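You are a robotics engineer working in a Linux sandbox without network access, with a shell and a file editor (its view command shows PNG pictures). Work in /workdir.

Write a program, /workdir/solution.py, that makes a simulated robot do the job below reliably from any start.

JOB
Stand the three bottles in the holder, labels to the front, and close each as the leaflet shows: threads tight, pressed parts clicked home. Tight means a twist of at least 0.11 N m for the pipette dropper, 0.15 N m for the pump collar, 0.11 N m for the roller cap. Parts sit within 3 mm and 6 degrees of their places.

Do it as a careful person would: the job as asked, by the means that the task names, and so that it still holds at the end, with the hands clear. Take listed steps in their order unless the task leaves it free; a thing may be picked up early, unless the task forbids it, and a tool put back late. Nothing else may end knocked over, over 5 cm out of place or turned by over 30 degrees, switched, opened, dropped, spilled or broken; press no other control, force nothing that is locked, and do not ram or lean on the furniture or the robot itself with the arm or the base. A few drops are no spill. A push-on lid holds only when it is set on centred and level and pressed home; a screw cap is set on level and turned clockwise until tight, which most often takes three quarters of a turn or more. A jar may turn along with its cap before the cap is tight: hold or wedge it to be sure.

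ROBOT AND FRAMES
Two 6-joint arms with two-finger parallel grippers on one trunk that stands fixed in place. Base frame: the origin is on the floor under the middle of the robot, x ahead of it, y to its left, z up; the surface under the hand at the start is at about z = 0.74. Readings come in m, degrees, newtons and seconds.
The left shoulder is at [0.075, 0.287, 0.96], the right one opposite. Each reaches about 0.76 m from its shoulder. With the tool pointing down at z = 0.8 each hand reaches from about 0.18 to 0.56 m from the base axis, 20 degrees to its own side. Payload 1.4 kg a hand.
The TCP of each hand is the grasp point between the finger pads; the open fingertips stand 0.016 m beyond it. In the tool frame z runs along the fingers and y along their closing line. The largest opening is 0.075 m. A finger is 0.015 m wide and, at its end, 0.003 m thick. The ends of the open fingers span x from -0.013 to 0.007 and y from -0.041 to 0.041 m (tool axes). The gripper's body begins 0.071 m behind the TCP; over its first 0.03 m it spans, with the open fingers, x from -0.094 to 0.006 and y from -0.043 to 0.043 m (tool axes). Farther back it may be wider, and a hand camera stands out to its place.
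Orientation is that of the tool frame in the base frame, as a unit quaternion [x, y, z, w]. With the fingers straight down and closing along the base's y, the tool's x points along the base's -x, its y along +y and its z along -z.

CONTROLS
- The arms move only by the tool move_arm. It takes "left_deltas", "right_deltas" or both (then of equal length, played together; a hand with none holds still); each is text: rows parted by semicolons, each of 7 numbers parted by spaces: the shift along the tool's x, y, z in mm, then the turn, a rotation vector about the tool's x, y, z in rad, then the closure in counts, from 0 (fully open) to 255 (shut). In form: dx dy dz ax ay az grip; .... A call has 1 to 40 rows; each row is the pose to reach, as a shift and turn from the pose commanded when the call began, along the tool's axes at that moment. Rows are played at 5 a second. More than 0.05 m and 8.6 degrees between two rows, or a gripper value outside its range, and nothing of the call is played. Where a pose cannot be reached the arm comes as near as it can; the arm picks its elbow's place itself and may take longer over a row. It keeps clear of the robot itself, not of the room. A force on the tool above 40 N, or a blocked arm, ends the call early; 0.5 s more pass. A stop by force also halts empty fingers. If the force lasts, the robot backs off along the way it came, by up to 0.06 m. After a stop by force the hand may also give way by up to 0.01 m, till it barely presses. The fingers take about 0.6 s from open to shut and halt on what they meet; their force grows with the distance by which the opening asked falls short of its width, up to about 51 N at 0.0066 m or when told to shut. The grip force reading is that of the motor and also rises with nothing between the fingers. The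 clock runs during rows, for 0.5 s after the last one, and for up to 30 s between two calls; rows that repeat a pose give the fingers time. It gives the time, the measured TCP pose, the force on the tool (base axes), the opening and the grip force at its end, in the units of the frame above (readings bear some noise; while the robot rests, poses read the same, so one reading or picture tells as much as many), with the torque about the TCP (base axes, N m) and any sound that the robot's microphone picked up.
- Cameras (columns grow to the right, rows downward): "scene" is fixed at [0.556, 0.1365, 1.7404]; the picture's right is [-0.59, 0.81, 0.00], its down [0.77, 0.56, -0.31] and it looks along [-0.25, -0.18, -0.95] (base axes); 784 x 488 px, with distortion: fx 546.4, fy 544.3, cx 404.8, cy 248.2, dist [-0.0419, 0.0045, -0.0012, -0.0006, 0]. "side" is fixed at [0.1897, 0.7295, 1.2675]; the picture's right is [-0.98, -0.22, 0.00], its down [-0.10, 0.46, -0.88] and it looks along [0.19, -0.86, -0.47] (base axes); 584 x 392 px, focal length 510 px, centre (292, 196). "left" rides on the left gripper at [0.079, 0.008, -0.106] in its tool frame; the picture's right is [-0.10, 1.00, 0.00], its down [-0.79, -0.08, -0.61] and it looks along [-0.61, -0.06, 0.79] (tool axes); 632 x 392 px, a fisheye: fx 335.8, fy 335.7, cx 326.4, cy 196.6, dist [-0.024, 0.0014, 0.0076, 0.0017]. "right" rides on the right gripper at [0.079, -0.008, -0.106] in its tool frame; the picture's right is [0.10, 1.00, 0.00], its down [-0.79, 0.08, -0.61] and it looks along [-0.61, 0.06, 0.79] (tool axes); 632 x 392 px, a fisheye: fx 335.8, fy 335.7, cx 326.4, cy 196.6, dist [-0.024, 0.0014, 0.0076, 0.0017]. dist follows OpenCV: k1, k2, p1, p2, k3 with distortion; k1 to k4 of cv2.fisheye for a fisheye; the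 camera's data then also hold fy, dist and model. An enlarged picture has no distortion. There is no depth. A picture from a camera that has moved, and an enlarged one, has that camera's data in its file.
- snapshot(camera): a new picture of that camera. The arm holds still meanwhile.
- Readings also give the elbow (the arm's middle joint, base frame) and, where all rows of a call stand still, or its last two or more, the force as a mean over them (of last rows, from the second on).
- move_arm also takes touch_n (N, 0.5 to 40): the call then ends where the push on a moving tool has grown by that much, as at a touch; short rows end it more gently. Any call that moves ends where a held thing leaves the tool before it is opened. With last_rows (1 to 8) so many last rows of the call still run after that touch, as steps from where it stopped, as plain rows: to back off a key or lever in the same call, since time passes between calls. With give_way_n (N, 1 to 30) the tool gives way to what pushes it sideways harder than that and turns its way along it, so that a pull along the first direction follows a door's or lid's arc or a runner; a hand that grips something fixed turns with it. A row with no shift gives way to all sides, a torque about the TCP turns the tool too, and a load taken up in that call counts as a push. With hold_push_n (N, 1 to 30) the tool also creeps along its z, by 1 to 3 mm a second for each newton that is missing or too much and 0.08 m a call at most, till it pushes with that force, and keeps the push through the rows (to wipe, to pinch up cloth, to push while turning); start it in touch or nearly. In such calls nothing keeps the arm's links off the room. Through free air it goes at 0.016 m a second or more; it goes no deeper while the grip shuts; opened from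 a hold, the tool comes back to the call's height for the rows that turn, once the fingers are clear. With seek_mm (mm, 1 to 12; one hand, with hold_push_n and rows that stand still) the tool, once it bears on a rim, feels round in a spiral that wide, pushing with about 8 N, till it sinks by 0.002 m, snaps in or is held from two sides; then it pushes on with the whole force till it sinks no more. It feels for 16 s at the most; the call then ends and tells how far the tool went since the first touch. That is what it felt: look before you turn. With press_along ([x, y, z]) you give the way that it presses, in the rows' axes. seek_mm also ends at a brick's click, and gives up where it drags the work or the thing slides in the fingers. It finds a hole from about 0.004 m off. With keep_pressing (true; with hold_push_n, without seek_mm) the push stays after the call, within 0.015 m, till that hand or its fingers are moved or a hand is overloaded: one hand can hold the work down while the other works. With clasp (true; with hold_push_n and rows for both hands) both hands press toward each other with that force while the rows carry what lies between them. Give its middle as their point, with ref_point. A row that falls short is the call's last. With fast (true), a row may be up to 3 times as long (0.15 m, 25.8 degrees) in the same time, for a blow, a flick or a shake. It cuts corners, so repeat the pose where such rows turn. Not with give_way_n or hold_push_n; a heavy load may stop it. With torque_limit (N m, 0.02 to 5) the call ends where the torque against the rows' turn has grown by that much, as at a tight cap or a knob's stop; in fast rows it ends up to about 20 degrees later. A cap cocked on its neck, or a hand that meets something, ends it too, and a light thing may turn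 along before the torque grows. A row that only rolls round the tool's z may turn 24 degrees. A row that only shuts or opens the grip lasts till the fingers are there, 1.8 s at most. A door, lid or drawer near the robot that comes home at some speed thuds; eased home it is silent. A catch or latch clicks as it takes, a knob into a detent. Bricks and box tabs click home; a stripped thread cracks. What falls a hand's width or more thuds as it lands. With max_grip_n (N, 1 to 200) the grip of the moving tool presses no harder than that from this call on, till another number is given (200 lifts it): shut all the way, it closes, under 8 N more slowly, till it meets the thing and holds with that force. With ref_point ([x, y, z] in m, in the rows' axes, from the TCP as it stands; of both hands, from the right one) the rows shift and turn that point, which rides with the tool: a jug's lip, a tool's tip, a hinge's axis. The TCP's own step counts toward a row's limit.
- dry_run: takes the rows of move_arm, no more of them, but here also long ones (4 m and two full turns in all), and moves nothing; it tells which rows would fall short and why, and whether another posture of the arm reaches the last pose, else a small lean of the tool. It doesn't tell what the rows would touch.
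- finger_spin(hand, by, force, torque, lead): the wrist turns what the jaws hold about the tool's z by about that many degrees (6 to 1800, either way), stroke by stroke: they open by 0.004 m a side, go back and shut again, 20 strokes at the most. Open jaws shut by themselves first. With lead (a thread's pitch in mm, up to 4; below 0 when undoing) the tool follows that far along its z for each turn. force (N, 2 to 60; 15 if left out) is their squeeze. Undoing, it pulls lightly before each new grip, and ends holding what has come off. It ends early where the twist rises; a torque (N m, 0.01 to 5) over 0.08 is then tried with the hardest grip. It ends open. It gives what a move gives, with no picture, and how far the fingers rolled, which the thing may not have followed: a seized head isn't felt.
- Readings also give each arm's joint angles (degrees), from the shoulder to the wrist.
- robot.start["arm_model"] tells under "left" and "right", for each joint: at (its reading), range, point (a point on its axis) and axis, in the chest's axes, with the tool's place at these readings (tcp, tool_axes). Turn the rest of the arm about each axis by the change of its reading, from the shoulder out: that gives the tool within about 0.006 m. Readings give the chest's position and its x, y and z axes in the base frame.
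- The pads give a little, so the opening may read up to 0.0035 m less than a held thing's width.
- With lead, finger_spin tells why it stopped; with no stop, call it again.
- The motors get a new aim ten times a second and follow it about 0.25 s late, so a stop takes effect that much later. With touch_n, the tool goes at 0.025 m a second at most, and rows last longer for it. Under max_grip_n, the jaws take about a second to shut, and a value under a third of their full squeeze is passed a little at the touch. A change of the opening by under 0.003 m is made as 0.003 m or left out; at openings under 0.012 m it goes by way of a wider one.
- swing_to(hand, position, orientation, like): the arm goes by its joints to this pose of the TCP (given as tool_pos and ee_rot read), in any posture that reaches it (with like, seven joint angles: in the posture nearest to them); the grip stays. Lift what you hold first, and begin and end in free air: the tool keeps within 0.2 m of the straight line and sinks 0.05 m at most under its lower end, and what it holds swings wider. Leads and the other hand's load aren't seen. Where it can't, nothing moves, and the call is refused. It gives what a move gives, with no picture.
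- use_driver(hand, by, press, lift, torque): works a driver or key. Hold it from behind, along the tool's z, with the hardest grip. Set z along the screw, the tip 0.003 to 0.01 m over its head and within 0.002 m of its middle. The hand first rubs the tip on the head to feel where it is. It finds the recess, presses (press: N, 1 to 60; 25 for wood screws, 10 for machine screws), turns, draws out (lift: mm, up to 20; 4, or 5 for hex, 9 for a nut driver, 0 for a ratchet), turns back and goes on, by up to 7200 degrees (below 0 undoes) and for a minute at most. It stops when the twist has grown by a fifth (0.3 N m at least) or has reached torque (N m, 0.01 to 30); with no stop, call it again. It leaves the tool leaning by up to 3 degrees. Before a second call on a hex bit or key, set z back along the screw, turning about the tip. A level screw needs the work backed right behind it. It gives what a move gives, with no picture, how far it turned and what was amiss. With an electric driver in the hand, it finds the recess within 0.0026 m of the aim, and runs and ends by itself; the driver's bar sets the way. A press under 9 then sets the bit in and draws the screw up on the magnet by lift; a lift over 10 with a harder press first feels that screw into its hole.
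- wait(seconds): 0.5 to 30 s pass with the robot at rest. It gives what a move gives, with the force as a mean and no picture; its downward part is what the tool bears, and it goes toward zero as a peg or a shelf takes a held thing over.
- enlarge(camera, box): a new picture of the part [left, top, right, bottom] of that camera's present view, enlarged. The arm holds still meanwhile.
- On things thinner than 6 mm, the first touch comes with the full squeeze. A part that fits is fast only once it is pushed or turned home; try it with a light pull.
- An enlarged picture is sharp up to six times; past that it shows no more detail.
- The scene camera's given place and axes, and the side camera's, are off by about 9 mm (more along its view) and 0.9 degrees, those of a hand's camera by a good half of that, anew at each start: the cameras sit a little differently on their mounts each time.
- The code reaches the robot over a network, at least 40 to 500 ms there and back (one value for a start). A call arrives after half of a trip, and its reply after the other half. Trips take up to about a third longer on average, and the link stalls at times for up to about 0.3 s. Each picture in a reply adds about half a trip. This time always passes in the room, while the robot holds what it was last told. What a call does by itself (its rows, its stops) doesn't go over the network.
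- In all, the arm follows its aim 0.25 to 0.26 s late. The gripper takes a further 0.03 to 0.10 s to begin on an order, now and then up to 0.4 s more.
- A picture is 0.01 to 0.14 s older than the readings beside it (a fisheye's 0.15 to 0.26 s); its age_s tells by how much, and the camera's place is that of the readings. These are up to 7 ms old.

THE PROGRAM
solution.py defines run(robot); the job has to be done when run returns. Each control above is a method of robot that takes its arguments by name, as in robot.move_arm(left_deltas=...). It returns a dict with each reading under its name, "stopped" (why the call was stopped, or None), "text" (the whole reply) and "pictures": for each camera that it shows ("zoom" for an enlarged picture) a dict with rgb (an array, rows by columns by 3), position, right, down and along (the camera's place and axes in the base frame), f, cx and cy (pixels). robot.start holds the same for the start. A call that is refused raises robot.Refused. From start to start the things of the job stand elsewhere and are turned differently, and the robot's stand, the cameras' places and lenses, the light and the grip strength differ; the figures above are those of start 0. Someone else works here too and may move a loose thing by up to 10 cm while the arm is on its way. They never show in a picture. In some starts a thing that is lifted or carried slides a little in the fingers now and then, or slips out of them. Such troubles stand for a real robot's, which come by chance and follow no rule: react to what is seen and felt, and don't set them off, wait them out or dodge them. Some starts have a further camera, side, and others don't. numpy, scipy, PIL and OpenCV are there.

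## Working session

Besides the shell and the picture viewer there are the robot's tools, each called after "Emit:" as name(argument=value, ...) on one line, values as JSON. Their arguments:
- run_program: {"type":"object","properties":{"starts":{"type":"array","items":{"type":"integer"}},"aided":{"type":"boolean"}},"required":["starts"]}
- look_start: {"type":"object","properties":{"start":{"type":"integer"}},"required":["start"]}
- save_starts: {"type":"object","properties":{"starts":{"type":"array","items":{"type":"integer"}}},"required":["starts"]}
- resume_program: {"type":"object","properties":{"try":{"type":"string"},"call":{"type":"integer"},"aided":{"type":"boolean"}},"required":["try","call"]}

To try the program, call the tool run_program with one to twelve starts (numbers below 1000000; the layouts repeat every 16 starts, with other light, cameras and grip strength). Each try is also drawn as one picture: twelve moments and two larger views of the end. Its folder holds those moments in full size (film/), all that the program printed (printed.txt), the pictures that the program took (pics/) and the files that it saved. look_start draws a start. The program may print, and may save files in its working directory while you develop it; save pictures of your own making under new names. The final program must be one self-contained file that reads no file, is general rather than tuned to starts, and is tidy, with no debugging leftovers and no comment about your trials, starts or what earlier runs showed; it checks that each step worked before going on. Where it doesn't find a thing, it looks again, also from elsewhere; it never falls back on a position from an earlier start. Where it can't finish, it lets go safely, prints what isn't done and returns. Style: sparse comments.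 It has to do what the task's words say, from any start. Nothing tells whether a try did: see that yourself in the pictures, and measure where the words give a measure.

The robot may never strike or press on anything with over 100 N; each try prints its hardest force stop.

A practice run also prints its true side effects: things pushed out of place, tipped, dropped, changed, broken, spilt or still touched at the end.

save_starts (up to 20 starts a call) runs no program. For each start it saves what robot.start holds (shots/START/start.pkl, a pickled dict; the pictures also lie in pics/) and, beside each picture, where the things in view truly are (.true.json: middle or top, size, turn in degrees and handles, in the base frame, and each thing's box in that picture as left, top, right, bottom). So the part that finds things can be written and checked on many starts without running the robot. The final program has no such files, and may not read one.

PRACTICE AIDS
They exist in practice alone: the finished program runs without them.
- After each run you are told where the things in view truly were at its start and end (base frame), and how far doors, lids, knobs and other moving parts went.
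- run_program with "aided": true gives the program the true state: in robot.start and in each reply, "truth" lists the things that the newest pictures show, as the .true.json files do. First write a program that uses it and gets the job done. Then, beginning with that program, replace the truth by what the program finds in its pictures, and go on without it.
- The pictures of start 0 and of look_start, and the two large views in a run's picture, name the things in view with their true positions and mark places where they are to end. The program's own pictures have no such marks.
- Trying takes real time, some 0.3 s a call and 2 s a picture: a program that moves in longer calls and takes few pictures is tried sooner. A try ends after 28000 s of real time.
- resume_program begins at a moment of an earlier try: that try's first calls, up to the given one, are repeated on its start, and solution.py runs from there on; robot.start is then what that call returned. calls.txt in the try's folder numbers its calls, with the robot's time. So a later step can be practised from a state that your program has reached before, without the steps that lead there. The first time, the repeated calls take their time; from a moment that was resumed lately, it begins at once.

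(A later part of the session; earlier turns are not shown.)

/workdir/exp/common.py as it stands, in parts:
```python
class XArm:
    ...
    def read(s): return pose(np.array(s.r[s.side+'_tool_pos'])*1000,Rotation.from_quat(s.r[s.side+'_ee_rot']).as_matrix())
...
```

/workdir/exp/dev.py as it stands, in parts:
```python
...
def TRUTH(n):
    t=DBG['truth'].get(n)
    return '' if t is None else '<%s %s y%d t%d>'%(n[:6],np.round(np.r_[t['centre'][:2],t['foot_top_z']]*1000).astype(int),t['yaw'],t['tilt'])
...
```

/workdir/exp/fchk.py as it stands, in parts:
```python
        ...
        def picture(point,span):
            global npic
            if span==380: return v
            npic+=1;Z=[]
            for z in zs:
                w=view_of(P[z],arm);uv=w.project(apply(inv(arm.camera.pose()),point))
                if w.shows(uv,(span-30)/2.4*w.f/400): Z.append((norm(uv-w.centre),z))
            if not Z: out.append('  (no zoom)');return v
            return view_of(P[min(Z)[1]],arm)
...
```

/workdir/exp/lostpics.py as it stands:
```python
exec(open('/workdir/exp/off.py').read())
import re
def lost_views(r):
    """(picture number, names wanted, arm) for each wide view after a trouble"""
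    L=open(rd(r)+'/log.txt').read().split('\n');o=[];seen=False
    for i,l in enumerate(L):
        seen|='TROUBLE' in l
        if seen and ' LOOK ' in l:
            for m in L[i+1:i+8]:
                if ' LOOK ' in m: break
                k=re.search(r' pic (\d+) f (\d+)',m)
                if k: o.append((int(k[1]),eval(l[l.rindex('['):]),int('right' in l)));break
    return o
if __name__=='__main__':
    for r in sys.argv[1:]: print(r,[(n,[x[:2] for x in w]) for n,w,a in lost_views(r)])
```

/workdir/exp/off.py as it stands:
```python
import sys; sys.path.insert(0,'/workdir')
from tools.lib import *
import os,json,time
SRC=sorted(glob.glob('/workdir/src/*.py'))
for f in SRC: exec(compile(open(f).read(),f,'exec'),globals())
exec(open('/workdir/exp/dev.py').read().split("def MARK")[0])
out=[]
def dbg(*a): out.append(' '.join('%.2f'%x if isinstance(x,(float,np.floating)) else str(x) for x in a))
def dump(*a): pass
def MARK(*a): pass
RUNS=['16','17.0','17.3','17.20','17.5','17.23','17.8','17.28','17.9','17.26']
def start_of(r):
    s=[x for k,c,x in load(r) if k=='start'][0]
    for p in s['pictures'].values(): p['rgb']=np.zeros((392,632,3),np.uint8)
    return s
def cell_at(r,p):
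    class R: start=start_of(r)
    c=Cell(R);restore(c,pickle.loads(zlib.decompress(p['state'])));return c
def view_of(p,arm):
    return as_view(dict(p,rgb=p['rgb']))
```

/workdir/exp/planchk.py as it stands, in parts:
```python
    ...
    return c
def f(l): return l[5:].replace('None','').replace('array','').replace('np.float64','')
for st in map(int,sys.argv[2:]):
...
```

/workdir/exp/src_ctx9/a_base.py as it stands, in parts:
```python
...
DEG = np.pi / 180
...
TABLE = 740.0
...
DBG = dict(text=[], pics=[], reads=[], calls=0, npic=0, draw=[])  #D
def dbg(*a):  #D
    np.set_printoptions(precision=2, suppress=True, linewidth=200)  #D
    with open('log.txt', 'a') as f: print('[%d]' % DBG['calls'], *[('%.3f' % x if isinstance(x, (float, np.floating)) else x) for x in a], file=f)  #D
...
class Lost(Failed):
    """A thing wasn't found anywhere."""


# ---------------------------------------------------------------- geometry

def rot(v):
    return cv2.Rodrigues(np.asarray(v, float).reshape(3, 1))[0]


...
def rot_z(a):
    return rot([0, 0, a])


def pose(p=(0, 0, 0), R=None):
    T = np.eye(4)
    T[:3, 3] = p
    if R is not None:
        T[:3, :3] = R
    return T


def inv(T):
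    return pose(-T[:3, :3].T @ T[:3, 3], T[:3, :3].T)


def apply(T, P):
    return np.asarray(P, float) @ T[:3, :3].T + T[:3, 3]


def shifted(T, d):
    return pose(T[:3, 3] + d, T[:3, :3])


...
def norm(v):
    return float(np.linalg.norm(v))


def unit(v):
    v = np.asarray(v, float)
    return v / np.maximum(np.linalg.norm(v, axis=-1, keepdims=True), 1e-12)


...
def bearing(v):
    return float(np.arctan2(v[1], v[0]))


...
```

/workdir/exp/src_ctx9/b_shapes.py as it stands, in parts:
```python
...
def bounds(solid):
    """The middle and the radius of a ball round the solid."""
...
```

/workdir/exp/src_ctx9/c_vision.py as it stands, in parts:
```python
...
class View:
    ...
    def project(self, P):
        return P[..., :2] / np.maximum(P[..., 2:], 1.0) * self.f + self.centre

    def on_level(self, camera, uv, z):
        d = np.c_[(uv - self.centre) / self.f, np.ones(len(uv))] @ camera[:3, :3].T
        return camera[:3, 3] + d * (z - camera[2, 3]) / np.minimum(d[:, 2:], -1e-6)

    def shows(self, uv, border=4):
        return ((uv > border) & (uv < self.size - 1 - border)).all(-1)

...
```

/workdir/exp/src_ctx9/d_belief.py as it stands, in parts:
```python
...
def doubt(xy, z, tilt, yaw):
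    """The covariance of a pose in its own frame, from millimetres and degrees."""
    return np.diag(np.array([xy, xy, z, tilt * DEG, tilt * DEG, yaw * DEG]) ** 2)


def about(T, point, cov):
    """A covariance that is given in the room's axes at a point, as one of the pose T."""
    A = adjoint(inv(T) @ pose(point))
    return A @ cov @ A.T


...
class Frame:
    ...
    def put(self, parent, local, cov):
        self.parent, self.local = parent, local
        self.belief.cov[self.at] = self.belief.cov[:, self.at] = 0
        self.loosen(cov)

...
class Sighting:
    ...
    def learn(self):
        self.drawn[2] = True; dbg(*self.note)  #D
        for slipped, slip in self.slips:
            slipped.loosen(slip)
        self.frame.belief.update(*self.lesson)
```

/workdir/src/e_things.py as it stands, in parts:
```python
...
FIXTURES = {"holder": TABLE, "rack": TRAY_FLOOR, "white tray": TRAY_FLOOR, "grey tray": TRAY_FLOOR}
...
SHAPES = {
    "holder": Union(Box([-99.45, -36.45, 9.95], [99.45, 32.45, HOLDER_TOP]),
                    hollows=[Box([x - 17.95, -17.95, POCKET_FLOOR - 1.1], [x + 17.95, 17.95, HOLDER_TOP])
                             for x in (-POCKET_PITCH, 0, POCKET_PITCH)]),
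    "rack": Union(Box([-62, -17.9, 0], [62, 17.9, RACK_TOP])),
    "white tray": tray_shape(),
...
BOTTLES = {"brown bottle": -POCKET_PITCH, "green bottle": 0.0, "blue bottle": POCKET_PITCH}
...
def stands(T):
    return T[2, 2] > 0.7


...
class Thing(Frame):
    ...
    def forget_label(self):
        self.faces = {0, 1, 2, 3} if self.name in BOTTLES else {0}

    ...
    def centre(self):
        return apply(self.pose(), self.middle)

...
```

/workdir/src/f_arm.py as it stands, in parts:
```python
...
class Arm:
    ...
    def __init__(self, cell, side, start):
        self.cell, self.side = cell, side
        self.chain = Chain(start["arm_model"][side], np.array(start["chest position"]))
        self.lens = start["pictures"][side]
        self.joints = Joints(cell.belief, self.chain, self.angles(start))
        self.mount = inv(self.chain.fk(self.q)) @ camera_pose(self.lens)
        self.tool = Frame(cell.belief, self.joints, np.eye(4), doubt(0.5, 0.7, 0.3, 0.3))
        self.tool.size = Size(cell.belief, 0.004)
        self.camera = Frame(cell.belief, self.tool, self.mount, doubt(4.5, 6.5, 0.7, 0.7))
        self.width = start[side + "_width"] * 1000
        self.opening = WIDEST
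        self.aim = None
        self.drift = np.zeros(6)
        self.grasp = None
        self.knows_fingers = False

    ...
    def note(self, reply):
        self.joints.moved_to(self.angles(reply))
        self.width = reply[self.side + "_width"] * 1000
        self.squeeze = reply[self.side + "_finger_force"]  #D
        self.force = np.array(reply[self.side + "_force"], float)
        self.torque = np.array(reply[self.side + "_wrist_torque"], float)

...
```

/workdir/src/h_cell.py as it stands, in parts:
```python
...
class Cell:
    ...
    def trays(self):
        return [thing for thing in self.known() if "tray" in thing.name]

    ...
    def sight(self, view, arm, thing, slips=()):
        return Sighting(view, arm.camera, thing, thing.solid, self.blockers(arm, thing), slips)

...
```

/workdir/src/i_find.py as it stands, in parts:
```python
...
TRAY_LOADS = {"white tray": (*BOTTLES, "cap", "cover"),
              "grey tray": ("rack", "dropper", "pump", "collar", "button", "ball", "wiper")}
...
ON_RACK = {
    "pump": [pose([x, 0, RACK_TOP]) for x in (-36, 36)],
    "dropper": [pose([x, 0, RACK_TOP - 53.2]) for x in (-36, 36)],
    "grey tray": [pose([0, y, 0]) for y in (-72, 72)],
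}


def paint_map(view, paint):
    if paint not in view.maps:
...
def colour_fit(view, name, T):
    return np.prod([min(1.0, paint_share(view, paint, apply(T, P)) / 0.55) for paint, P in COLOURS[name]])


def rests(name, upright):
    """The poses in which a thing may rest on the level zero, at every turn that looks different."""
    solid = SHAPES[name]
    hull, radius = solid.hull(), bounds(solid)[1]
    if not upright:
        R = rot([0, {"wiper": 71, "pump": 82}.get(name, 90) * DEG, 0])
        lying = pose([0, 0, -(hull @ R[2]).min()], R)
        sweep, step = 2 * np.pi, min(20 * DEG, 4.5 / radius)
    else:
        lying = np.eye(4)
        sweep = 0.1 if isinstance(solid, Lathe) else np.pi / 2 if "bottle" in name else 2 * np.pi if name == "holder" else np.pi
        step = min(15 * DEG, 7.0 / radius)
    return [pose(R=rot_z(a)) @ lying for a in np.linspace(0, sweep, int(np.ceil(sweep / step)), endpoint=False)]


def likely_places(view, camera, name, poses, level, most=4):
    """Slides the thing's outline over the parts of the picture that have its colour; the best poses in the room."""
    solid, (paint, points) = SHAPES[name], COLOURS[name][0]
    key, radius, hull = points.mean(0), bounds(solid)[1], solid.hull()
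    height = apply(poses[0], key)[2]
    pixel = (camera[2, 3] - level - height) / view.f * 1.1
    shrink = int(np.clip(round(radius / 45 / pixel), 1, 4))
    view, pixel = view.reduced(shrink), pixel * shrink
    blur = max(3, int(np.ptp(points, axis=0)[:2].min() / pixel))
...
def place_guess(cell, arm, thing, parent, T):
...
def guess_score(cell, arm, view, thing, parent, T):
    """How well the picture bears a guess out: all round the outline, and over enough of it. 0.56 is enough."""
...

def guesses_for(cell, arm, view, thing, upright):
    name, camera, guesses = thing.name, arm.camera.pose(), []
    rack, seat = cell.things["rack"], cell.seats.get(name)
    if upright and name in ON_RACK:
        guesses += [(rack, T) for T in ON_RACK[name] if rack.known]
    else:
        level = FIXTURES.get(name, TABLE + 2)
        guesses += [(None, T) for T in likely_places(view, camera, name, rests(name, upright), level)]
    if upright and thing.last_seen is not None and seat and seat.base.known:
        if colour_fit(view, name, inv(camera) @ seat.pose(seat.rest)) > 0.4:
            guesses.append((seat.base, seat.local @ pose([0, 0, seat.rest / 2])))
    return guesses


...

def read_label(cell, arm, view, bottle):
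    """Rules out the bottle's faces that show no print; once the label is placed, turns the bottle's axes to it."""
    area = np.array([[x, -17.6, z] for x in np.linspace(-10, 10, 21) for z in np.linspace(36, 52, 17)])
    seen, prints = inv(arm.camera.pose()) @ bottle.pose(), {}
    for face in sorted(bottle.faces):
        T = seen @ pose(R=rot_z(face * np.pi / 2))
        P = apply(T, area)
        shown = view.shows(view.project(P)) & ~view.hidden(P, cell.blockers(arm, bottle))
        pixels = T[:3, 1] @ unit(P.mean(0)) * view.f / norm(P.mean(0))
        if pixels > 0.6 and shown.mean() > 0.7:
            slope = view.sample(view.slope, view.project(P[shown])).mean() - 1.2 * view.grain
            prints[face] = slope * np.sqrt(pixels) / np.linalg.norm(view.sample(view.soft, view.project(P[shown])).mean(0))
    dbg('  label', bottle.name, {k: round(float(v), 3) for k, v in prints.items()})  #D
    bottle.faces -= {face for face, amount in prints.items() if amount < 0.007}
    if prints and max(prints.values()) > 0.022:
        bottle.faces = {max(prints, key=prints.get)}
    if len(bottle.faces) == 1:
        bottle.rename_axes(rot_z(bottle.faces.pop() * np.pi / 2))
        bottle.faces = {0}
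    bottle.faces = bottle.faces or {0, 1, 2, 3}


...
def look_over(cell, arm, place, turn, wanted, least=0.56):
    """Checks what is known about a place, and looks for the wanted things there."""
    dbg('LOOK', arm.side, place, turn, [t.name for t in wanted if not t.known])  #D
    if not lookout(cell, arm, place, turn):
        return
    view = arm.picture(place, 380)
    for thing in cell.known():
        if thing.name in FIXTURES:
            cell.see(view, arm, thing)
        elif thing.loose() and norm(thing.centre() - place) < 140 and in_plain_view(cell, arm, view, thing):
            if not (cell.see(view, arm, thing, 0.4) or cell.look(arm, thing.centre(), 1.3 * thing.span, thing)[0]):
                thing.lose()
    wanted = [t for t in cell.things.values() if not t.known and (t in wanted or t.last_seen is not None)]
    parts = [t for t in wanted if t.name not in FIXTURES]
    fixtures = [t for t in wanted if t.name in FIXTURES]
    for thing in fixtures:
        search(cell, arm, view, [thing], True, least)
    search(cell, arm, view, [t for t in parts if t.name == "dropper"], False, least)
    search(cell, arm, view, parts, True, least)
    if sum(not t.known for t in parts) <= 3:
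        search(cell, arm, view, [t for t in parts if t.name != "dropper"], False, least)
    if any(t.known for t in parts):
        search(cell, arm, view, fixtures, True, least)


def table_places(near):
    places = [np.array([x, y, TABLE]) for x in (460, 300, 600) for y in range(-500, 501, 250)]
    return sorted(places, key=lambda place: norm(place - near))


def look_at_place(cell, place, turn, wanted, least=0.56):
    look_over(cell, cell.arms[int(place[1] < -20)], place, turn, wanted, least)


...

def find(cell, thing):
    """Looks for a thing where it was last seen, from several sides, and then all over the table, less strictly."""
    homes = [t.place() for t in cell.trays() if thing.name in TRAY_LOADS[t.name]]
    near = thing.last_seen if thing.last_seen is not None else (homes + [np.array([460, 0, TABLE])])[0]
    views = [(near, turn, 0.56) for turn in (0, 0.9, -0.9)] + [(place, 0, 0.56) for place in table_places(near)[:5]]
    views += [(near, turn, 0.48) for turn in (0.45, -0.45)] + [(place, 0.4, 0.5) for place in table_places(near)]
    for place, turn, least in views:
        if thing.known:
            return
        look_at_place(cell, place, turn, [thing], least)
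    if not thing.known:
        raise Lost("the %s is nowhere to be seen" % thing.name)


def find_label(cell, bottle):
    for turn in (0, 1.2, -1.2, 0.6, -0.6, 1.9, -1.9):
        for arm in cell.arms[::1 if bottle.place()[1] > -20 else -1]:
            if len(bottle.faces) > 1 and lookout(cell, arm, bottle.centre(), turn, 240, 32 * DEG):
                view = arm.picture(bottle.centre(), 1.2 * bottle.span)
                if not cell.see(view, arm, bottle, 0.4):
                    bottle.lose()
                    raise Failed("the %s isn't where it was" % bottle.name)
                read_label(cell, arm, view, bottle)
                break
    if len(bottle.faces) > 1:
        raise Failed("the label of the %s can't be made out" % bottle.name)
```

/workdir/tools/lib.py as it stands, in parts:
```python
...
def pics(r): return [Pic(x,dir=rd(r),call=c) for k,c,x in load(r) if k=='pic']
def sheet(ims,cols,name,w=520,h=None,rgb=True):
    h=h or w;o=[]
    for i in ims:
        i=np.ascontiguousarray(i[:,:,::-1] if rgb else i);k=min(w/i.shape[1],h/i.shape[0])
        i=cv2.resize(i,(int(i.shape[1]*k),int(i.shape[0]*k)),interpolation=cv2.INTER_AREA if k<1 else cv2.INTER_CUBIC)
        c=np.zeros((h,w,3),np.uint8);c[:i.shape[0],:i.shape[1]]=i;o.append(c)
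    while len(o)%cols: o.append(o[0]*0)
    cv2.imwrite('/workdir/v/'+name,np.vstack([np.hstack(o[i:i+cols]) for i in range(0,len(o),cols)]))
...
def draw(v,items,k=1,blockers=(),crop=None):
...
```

View /workdir/v/a.jpg

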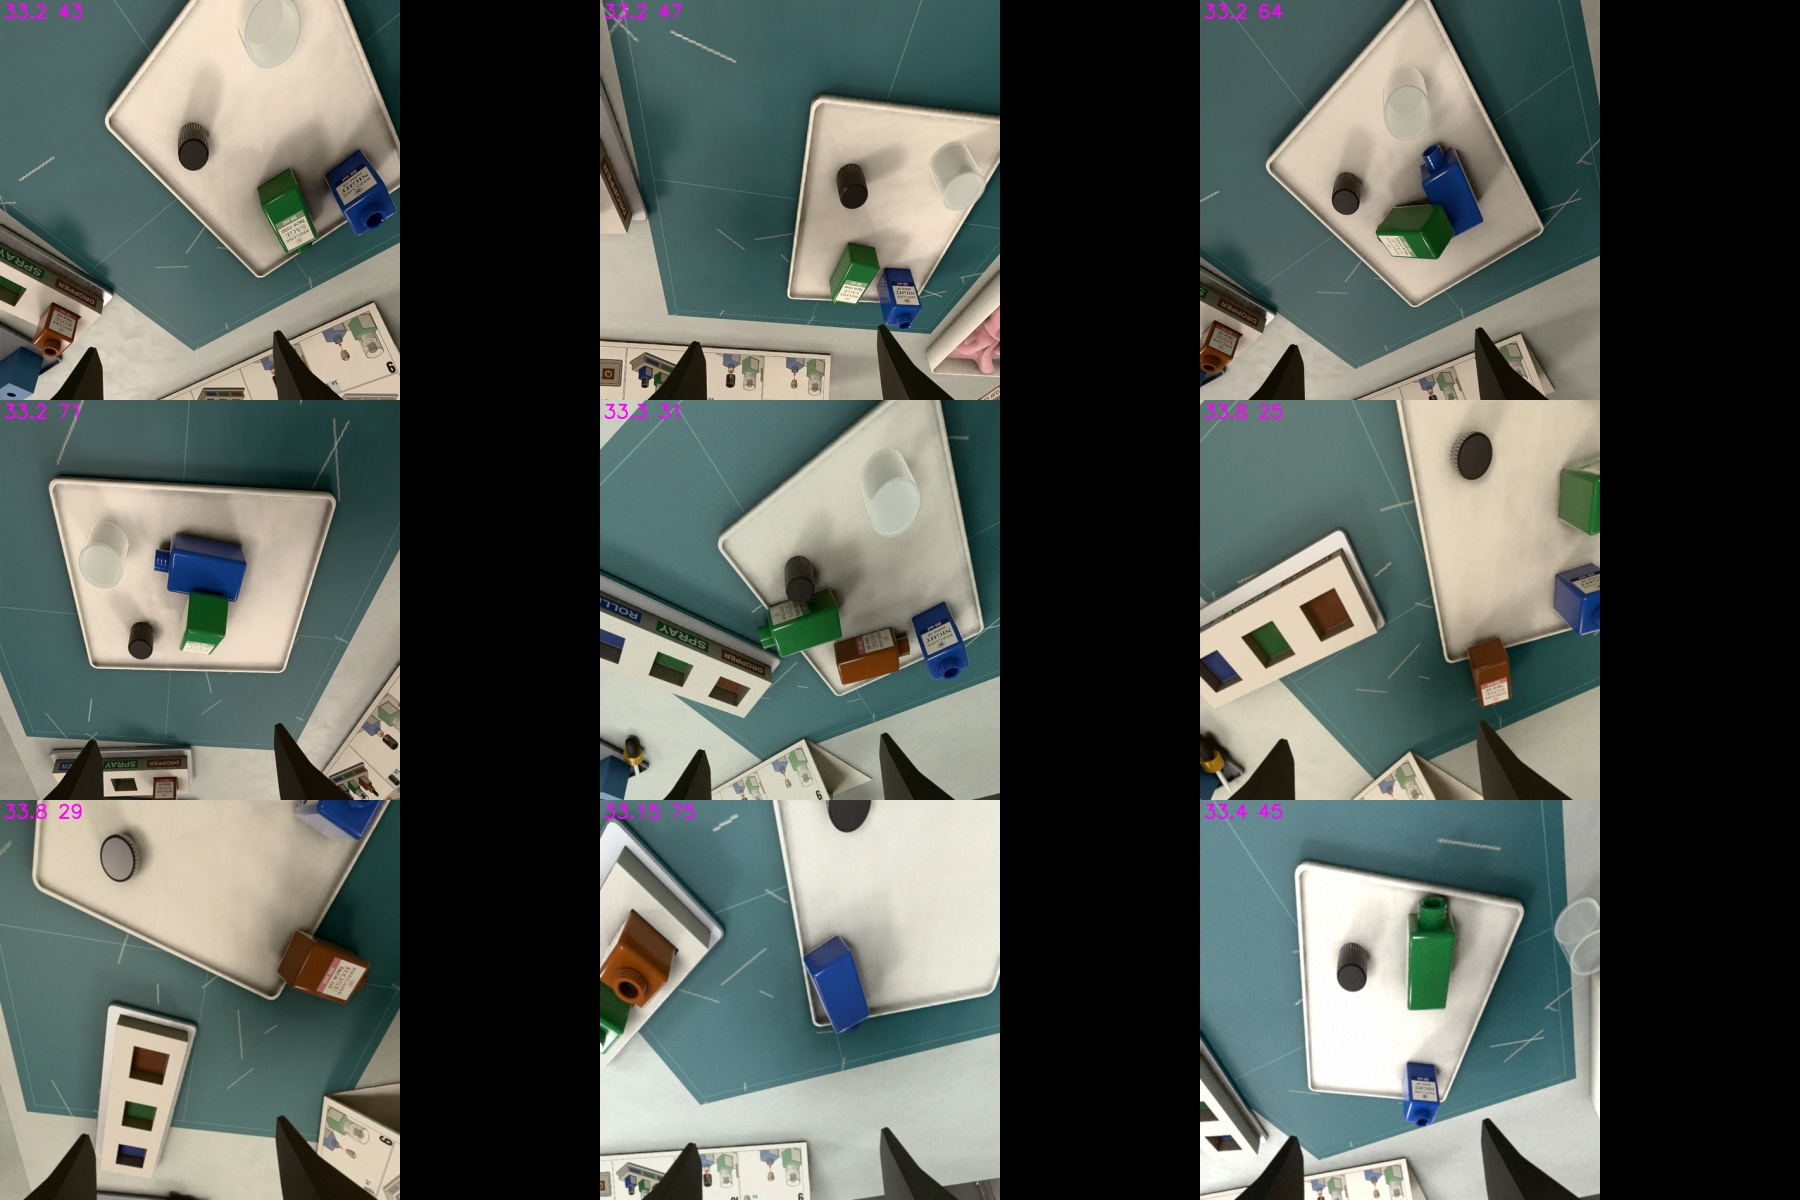

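```bash
cd /workdir && cat > /tmp/e.py <<'E'
import sys; sys.path.insert(0,'/workdir')
from tools.ed import *
sub('src/a_base.py','''    """A thing wasn't found anywhere."""
''','''    """A thing wasn't found anywhere."""


class Stuck(Failed):
    """A thing can't be taken as long as the others stay where they are."""
''')
F='src/i_find.py'
cut(F,'def rests(','def likely_places','''def rests(name, tilt):
    """The poses in which a thing may rest on the level zero with its axis so tilted, at every turn that looks different."""
    solid = SHAPES[name]
    hull, radius = solid.hull(), bounds(solid)[1]
    if tilt:
        R = rot([0, {("wiper", 90): 71, ("pump", 90): 82}.get((name, tilt), tilt) * DEG, 0])
        resting = pose([0, 0, -(hull @ R[2]).min()], R)
        sweep, step = 2 * np.pi, min(20 * DEG, 4.5 / radius)
    else:
        resting = np.eye(4)
        sweep = 0.1 if isinstance(solid, Lathe) else np.pi / 2 if "bottle" in name else 2 * np.pi if name == "holder" else np.pi
        step = min(15 * DEG, 7.0 / radius)
    return [pose(R=rot_z(a)) @ resting for a in np.linspace(0, sweep, int(np.ceil(sweep / step)), endpoint=False)]


''')
sub(F,'''    "grey tray": [pose([0, y, 0]) for y in (-72, 72)],
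}
''','''    "grey tray": [pose([0, y, 0]) for y in (-72, 72)],
}
# Tilts in degrees at which things are looked for. A bottle that has fallen may also lean on something.
UPRIGHT, LYING, LEANING = (0,), (90,), (108, 72, 126, 54, 28)
''')
cut(F,'def guesses_for','def read_label','''def guesses_for(cell, arm, view, thing, tilts):
    name, camera, guesses = thing.name, arm.camera.pose(), []
    rack, seat = cell.things["rack"], cell.seats.get(name)
    for tilt in tilts:
        if not tilt and name in ON_RACK:
            guesses += [(rack, T) for T in ON_RACK[name] if rack.known]
        elif name in BOTTLES or tilt not in LEANING:
            level, most = FIXTURES.get(name, TABLE + 2), 2 if tilt in LEANING else 4
            guesses += [(None, T) for T in likely_places(view, camera, name, rests(name, tilt), level, most)]
    if 0 in tilts and thing.last_seen is not None and seat and seat.base.known:
        if colour_fit(view, name, inv(camera) @ seat.pose(seat.rest)) > 0.4:
            guesses.append((seat.base, seat.local @ pose([0, 0, seat.rest / 2])))
    return guesses


def search(cell, arm, view, things, tilts, least):
    """Looks for things in a wide picture. A part counts as found once a close picture bears it out."""
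    guesses = [(guess_score(cell, arm, view, thing, *guess), thing.centre(), thing, *guess)
               for thing in things if not thing.known for guess in guesses_for(cell, arm, view, thing, tilts)]
    guesses = sorted((g for g in guesses if g[0] > least - 0.15), key=lambda g: -g[0])
    if guesses: dbg(' guesses', tilts, [(g[2].name, round(g[0], 2), np.round(g[1][:2]).tolist(), round(np.arccos(g[4][2, 2]) / DEG)) for g in guesses])  #D
    while guesses:
        _, centre, thing, *_ = guesses[0]
        near = [norm(g[1] - centre) < max(14, thing.radius * (g[2] is thing and len(tilts) > 1)) for g in guesses]
        rivals = [g[2:] for g, is_rival in zip(guesses, near) if is_rival]
        close = view if thing.name in FIXTURES else arm.picture(centre, 1.15 * thing.span)
        scores = [guess_score(cell, arm, close, *rival) for rival in rivals]
        dbg(' rivals', [(g[0].name, round(s, 2), round(np.arccos(g[2][2, 2]) / DEG)) for g, s in zip(rivals, scores)])  #D
        if max(scores) > least:
            thing, *guess = rivals[int(np.argmax(scores))]
            place_guess(cell, arm, thing, *guess)
            cell.sight(close, arm, thing).learn()
            thing.known = True
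            if thing.name in BOTTLES and stands(thing.pose()):
                read_label(cell, arm, close, thing)
            dbg(' FOUND', thing.name, thing.centre(), thing.pose()[:3, 2], TRUTH(thing.name))  #D
        guesses = [g for g, is_rival in zip(guesses, near) if not (is_rival or g[2].known)]


''')
cut(F,'    wanted = [t for t in cell.things.values() if not t.known and (t in wanted','def table_places','''    fixtures = [t for t in cell.things.values() if t.name in FIXTURES and t in wanted]
    lost = [t for t in cell.things.values() if t.name not in FIXTURES and t.last_seen is not None]
    parts = [t for t in cell.things.values() if t in wanted and t not in fixtures + lost and not t.known]
    for thing in fixtures:
        search(cell, arm, view, [thing], UPRIGHT, least)
    search(cell, arm, view, [t for t in parts if t.name == "dropper"], LYING, least)
    search(cell, arm, view, parts, UPRIGHT, least)
    if sum(not t.known for t in parts) <= 3:
        search(cell, arm, view, [t for t in parts if t.name != "dropper"], LYING, least)
    search(cell, arm, view, lost, UPRIGHT + LYING + LEANING, least)
    if any(t.known for t in parts):
        search(cell, arm, view, fixtures, UPRIGHT, least)


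''')
cut(F,'def find(','def find_label','''def views_for(cell, thing):
    """Where to look for a thing: where it was last seen, from several sides, and then all over the table, less strictly."""
    homes = [t.place() for t in cell.trays() if thing.name in TRAY_LOADS[t.name]]
    near = thing.last_seen if thing.last_seen is not None else (homes + [np.array([460, 0, TABLE])])[0]
    views = [(near, turn, 0.56) for turn in (0, 0.9, -0.9)] + [(place, 0, 0.56) for place in table_places(near)[:5]]
    return views + [(near, turn, 0.48) for turn in (0.45, -0.45)] + [(place, 0.4, 0.5) for place in table_places(near)]


def look_for(cell, thing, views):
    for place, turn, least in views:
        if not thing.known:
            look_at_place(cell, place, turn, [thing], least)
    thing.missed = False


def find(cell, thing):
    look_for(cell, thing, views_for(cell, thing))
    if not thing.known:
        raise Lost("the %s is nowhere to be seen" % thing.name)


def look_for_missed(cell):
    """What has just gone missing may be in a hand's way, so it is looked for at once."""
    for thing in cell.things.values():
        if thing.missed:
            look_for(cell, thing, views_for(cell, thing)[:3])


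''')
E
python3 /tmp/e.py && cat > exp/lostchk.py <<'E'
exec(open('/workdir/exp/lostpics.py').read().split("if __name__")[0])
def lookout(*a): return True
verbose='v' in sys.argv
for a in sys.argv[1:]:
    if a=='v': continue
    r,_,sel=a.partition(':');P={p['n']:p for p in pics(r)};LV=lost_views(r);ns=[x[0] for x in LV]
    for k,(n,want,ai) in enumerate(LV):
        if sel and n not in eval('[%s]'%sel): continue
        c=cell_at(r,P[n]);arm=c.arms[ai];v=view_of(P[n],arm);out.clear();DBG['truth']=P[n]['truth'];t0=time.time()
        for t in c.things.values(): t.missed=False
        zs=[z for z in range(n+1,n+8) if z in P and norm(np.array(P[z]['position'])-P[n]['position'])<0.0015 and z not in ns]
        def picture(point,span):
            if span==380: return v
            Z=[]
            for z in zs:
                w=view_of(P[z],arm);uv=w.project(apply(inv(arm.camera.pose()),point))
                if w.shows(uv,(span-30)/2.6*w.f/400): Z.append((norm(uv-w.centre),z))
            if not Z: out.append('  (no zoom)');return v
            return view_of(P[min(Z)[1]],arm)
        arm.picture=picture
        look_over(c,arm,v.on_level(arm.camera.pose(),v.centre[None],TABLE)[0],0,[c.things[w] for w in want])
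        print(r,n,want,'%.0fs'%(time.time()-t0),'nozoom'*('  (no zoom)' in out),[l for l in out if 'FOUND' in l] or TRUTH(want[0]))
        if verbose:
            for l in out:
                if 'guesses' in l or 'rivals' in l: print('    ',l.replace(' bottle','').replace('np.float64','')[:420])
E
python3 exp/lostchk.py 33.2:43,47,64,68,71 33.8:25,28,29,48 33.15:75 v
```

```text
33.2 43 ['green bottle'] 24s  <green  [525  82 744 778] y-96 t90>
      guesses (0, 90, 108, 72, 126, 54, 28) [('green', 0.56, [498.0, 83.0], 0), ('green', 0.55, [492.0, 83.0], 28), ('green', 0.55, [517.0, 80.0], 108), ('green', 0.53, [507.0, 87.0], 126), ('green', 0.46, [511.0, 82.0], 72), ('green', 0.45, [516.0, 81.0], 90), ('green', 0.45, [479.0, 84.0], 0), ('green', 0.44, [479.0, 84.0], 0), ('green', 0.44, [518.0, 81.0], 54)]
      rivals [('green', 0.37, 0), ('green', 0.42, 28), ('green', 0.39, 108), ('green', 0.29, 126), ('green', 0.3, 72), ('green', 0.35, 90), ('green', 0.25, 0), ('green', 0.27, 0), ('green', 0.46, 54)]
33.2 47 ['green bottle'] 12s  [' FOUND green bottle [524.29  74.63 760.43] [ 0.99 -0.08 -0.07] <green  [525  82 744 778] y-96 t90>']
      guesses (0, 90, 108, 72, 126, 54, 28) [('green', 0.7, [517.0, 77.0], 108), ('green', 0.68, [519.0, 80.0], 90), ('green', 0.49, [478.0, 74.0], 28), ('green', 0.46, [484.0, 72.0], 28), ('green', 0.45, [503.0, 76.0], 72), ('green', 0.42, [514.0, 80.0], 90), ('green', 0.41, [489.0, 72.0], 54)]
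      rivals [('green', 0.71, 108), ('green', 0.45, 90), ('green', 0.42, 28), ('green', 0.42, 28), ('green', 0.25, 72), ('green', 0.37, 90), ('green', 0.3, 54)]
33.2 64 ['green bottle'] 23s nozoom [' FOUND green bottle [476.67  77.28 774.94] [-0.04 -0.74 -0.67] <green  [475  79 738 812] y176 t129>', ' FOUND blue bottle [472.18 122.26 758.79] [-1.    0.09 -0.02] <blue b [467 126 744 778] y-94 t90>']
      guesses (0, 90, 108, 72, 126, 54, 28) [('green', 0.79, [478.0, 75.0], 126), ('blue', 0.61, [471.0, 123.0], 90), ('blue', 0.61, [468.0, 126.0], 72), ('blue', 0.56, [467.0, 125.0], 108), ('blue', 0.52, [462.0, 126.0], 54), ('blue', 0.47, [458.0, 127.0], 28), ('green', 0.46, [485.0, 85.0], 126), ('blue', 0.44, [466.0, 126.0], 126), ('green', 0.44, [479.0, 83.0], 54), ('blue', 0.43, [473.0, 123.0], 0), ('blue', 0.43, [4
      rivals [('green', 0.79, 126), ('green', 0.46, 126), ('green', 0.44, 54), ('green', 0.42, 28)]
      rivals [('blue', 0.67, 90), ('blue', 0.64, 72), ('blue', 0.67, 108), ('blue', 0.38, 54), ('blue', 0.36, 28), ('blue', 0.52, 126), ('blue', 0.38, 0), ('blue', 0.27, 72), ('blue', 0.38, 0), ('blue', 0.29, 54), ('blue', 0.38, 0)]
33.2 68 ['green bottle'] 23s  [' FOUND green bottle [475.52  73.72 772.35] [-0.09 -0.76 -0.64] <green  [475  79 738 812] y176 t129>', ' FOUND blue bottle [467.54 120.72 760.96] [-1.    0.08  0.03] <blue b [467 126 744 778] y-94 t90>']
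      guesses (0, 90, 108, 72, 126, 54, 28) [('green', 0.7, [478.0, 78.0], 126), ('green', 0.62, [481.0, 78.0], 108), ('green', 0.58, [480.0, 79.0], 90), ('green', 0.49, [470.0, 73.0], 28), ('blue', 0.47, [471.0, 127.0], 90), ('blue', 0.47, [465.0, 120.0], 108), ('green', 0.43, [489.0, 83.0], 90), ('green', 0.42, [473.0, 73.0], 54), ('blue', 0.41, [443.0, 138.0], 72), ('blue', 0.41, [482.0, 128.0], 90)]
      rivals [('green', 0.82, 126), ('green', 0.46, 108), ('green', 0.43, 90), ('green', 0.39, 28), ('green', 0.24, 90), ('green', 0.43, 54)]
      rivals [('blue', 0.66, 90), ('blue', 0.28, 108), ('blue', 0.33, 72), ('blue', 0.32, 90)]
33.2 71 ['green bottle'] 26s  [' FOUND blue bottle [469.21 127.55 761.7 ] [-1.    0.05  0.02] <blue b [467 126 744 778] y-94 t90>']
      guesses (0, 90, 108, 72, 126, 54, 28) [('green', 0.85, [478.0, 73.0], 126), ('blue', 0.69, [468.0, 132.0], 72), ('blue', 0.68, [469.0, 126.0], 90), ('blue', 0.65, [469.0, 128.0], 108), ('blue', 0.5, [482.0, 81.0], 126), ('blue', 0.48, [481.0, 125.0], 90), ('green', 0.47, [484.0, 92.0], 72), ('blue', 0.47, [467.0, 131.0], 126), ('green', 0.47, [482.0, 87.0], 90), ('green', 0.45, [482.0, 91.0], 28), ('green', 0.45, [4
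      rivals [('green', 0.48, 126), ('blue', 0.39, 126), ('green', 0.3, 72), ('green', 0.3, 90), ('green', 0.42, 28), ('green', 0.35, 54), ('green', 0.37, 28), ('green', 0.26, 108), ('green', 0.36, 90)]
      rivals [('blue', 0.72, 72), ('blue', 0.55, 90), ('blue', 0.54, 108), ('blue', 0.37, 90), ('blue', 0.39, 126), ('blue', 0.33, 28)]
33.8 25 ['brown bottle'] 25s  <brown  [550 170 737 789] y-100 t104>
      guesses (0, 90, 108, 72, 126, 54, 28) [('brown', 0.62, [535.0, 175.0], 126), ('brown', 0.59, [523.0, 176.0], 0), ('brown', 0.58, [528.0, 178.0], 108), ('brown', 0.52, [517.0, 176.0], 0), ('brown', 0.48, [524.0, 176.0], 54), ('brown', 0.45, [538.0, 175.0], 72), ('brown', 0.44, [545.0, 175.0], 108), ('brown', 0.43, [542.0, 176.0], 90), ('brown', 0.41, [518.0, 176.0], 72)]
      rivals [('brown', 0.33, 126), ('brown', 0.39, 0), ('brown', 0.28, 108), ('brown', 0.35, 0), ('brown', 0.34, 54), ('brown', 0.46, 72), ('brown', 0.25, 108), ('brown', 0.46, 90), ('brown', 0.29, 72)]
33.8 28 ['brown bottle'] 4s nozoom [' FOUND brown bottle [553.05 172.84 762.34] [ 0.95 -0.15 -0.28] <brown  [550 170 737 789] y-100 t104>']
      guesses (0, 90, 108, 72, 126, 54, 28) [('brown', 0.79, [548.0, 169.0], 108), ('brown', 0.48, [537.0, 172.0], 72), ('brown', 0.45, [400.0, 70.0], 28), ('brown', 0.44, [517.0, 168.0], 28), ('brown', 0.44, [546.0, 164.0], 54)]
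      rivals [('brown', 0.79, 108), ('brown', 0.48, 72), ('brown', 0.44, 28), ('brown', 0.44, 54)]
33.8 29 ['brown bottle'] 17s  <brown  [550 170 737 789] y-100 t104>
      guesses (0, 90, 108, 72, 126, 54, 28) [('brown', 0.53, [405.0, 82.0], 0), ('brown', 0.5, [407.0, 83.0], 0), ('brown', 0.48, [545.0, 175.0], 90), ('brown', 0.47, [539.0, 176.0], 72), ('brown', 0.47, [536.0, 175.0], 0), ('brown', 0.44, [550.0, 173.0], 108), ('brown', 0.44, [405.0, 75.0], 28)]
      rivals [('brown', 0.48, 0), ('brown', 0.48, 0), ('brown', 0.43, 28)]
      rivals [('brown', 0.41, 90), ('brown', 0.32, 72), ('brown', 0.37, 0), ('brown', 0.32, 108)]
33.8 48 ['brown bottle'] 13s nozoom <brown  [550 170 737 789] y-100 t104>
      guesses (0, 90, 108, 72, 126, 54, 28) [('brown', 0.62, [535.0, 175.0], 0), ('brown', 0.62, [535.0, 175.0], 0), ('brown', 0.48, [540.0, 174.0], 126), ('brown', 0.46, [401.0, 72.0], 28)]
      rivals [('brown', 0.53, 0), ('brown', 0.54, 0), ('brown', 0.37, 126)]
      rivals [('brown', 0.46, 28)]
33.15 75 ['blue bottle'] 14s nozoom [' FOUND blue bottle [584.03 206.09 765.66] [ 1.    0.09 -0.03] <blue b [578 223 744 785] y98 t90>']
      guesses (0, 90, 108, 72, 126, 54, 28) [('blue', 0.83, [587.0, 208.0], 90), ('blue', 0.83, [578.0, 208.0], 72), ('blue', 0.8, [580.0, 208.0], 108), ('blue', 0.55, [576.0, 205.0], 90), ('blue', 0.51, [569.0, 205.0], 28), ('blue', 0.51, [576.0, 204.0], 0), ('blue', 0.5, [567.0, 212.0], 28), ('blue', 0.49, [559.0, 202.0], 0), ('blue', 0.49, [586.0, 208.0], 126), ('blue', 0.49, [566.0, 207.0], 126), ('blue', 0.46, [576.0
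      rivals [('blue', 0.83, 90), ('blue', 0.83, 72), ('blue', 0.8, 108), ('blue', 0.57, 90), ('blue', 0.51, 28), ('blue', 0.51, 0), ('blue', 0.5, 28), ('blue', 0.49, 0), ('blue', 0.49, 126), ('blue', 0.49, 126), ('blue', 0.46, 0), ('blue', 0.45, 0)]
```

```bash
cd /workdir && cat > /tmp/s.py <<'E'
exec(open('/workdir/exp/lostpics.py').read().split("if __name__")[0])
ims=[]
for r,n,name,ctr,ax in (('33.2',43,'green bottle',(524,84,761),(1,-.1,0)),('33.2',44,'green bottle',(524,84,761),(1,-.1,0)),('33.8',25,'brown bottle',(553,173,762),(.95,-.15,-.25)),('33.8',26,'brown bottle',(553,173,762),(.95,-.15,-.25)),('33.8',29,'brown bottle',(553,173,762),(.95,-.15,-.25)),('33.8',31,'brown bottle',(553,173,762),(.95,-.15,-.25))):
    P={p['n']:p for p in pics(r)};c=cell_at(r,P[n]);arm=c.arms[0];v=view_of(P[n],arm);t=c.things[name];t.forget_label()
    ax=unit(ax);T=pose(R=rot_z(bearing(ax))@rot([0,np.arccos(ax[2]),0]));T=shifted(T,np.array(ctr)-apply(T,t.middle))
    t.put(c.belief.room,T,about(T,t.centre(),doubt(4,4,6,5)));s=c.sight(v,arm,t);print(r,n,s.note[3:],v.grain)
    ims.append(draw(v,[(t.solid,s.fit.T)],2 if v.f<700 else 1,crop=40))
sheet(ims,3,'a.jpg',450)
E
python3 /tmp/s.py
```

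```text
33.2 43 ('sup 0.83 weak 0.72 n 99 surprise 1.0', array([ 1.93,  2.28, -2.09,  1.21,  1.35,  1.49]), 'size -0.2%') 0.9202677011489868
33.2 44 ('sup 0.77 weak 0.68 n 219 surprise 5.7', array([-8.09, -8.06, 16.71,  1.18,  8.19, -2.02]), 'size -0.1%') 0.8886018395423889
33.8 25 ('sup 0.69 weak 0.54 n 88 surprise 2.8', array([-1.  , -5.9 , -8.43,  1.33, -1.04,  2.4 ]), 'size -0.1%') 0.9488962888717651
33.8 26 ('sup 0.73 weak 0.54 n 223 surprise 0.7', array([-0.73,  2.14,  2.53,  0.81, -0.14, -0.23]), 'size -0.2%') 0.8332045674324036
33.8 29 ('sup 0.72 weak 0.32 n 97 surprise 1.1', array([ 2.86,  0.55,  2.11,  1.75, -0.67,  3.2 ]), 'size -0.2%') 0.9607198238372803
33.8 31 ('sup 0.86 weak 0.72 n 213 surprise 0.9', array([-1.55,  2.27, -1.66, -0.11, -0.08,  1.66]), 'size -0.2%') 0.8163622617721558
```

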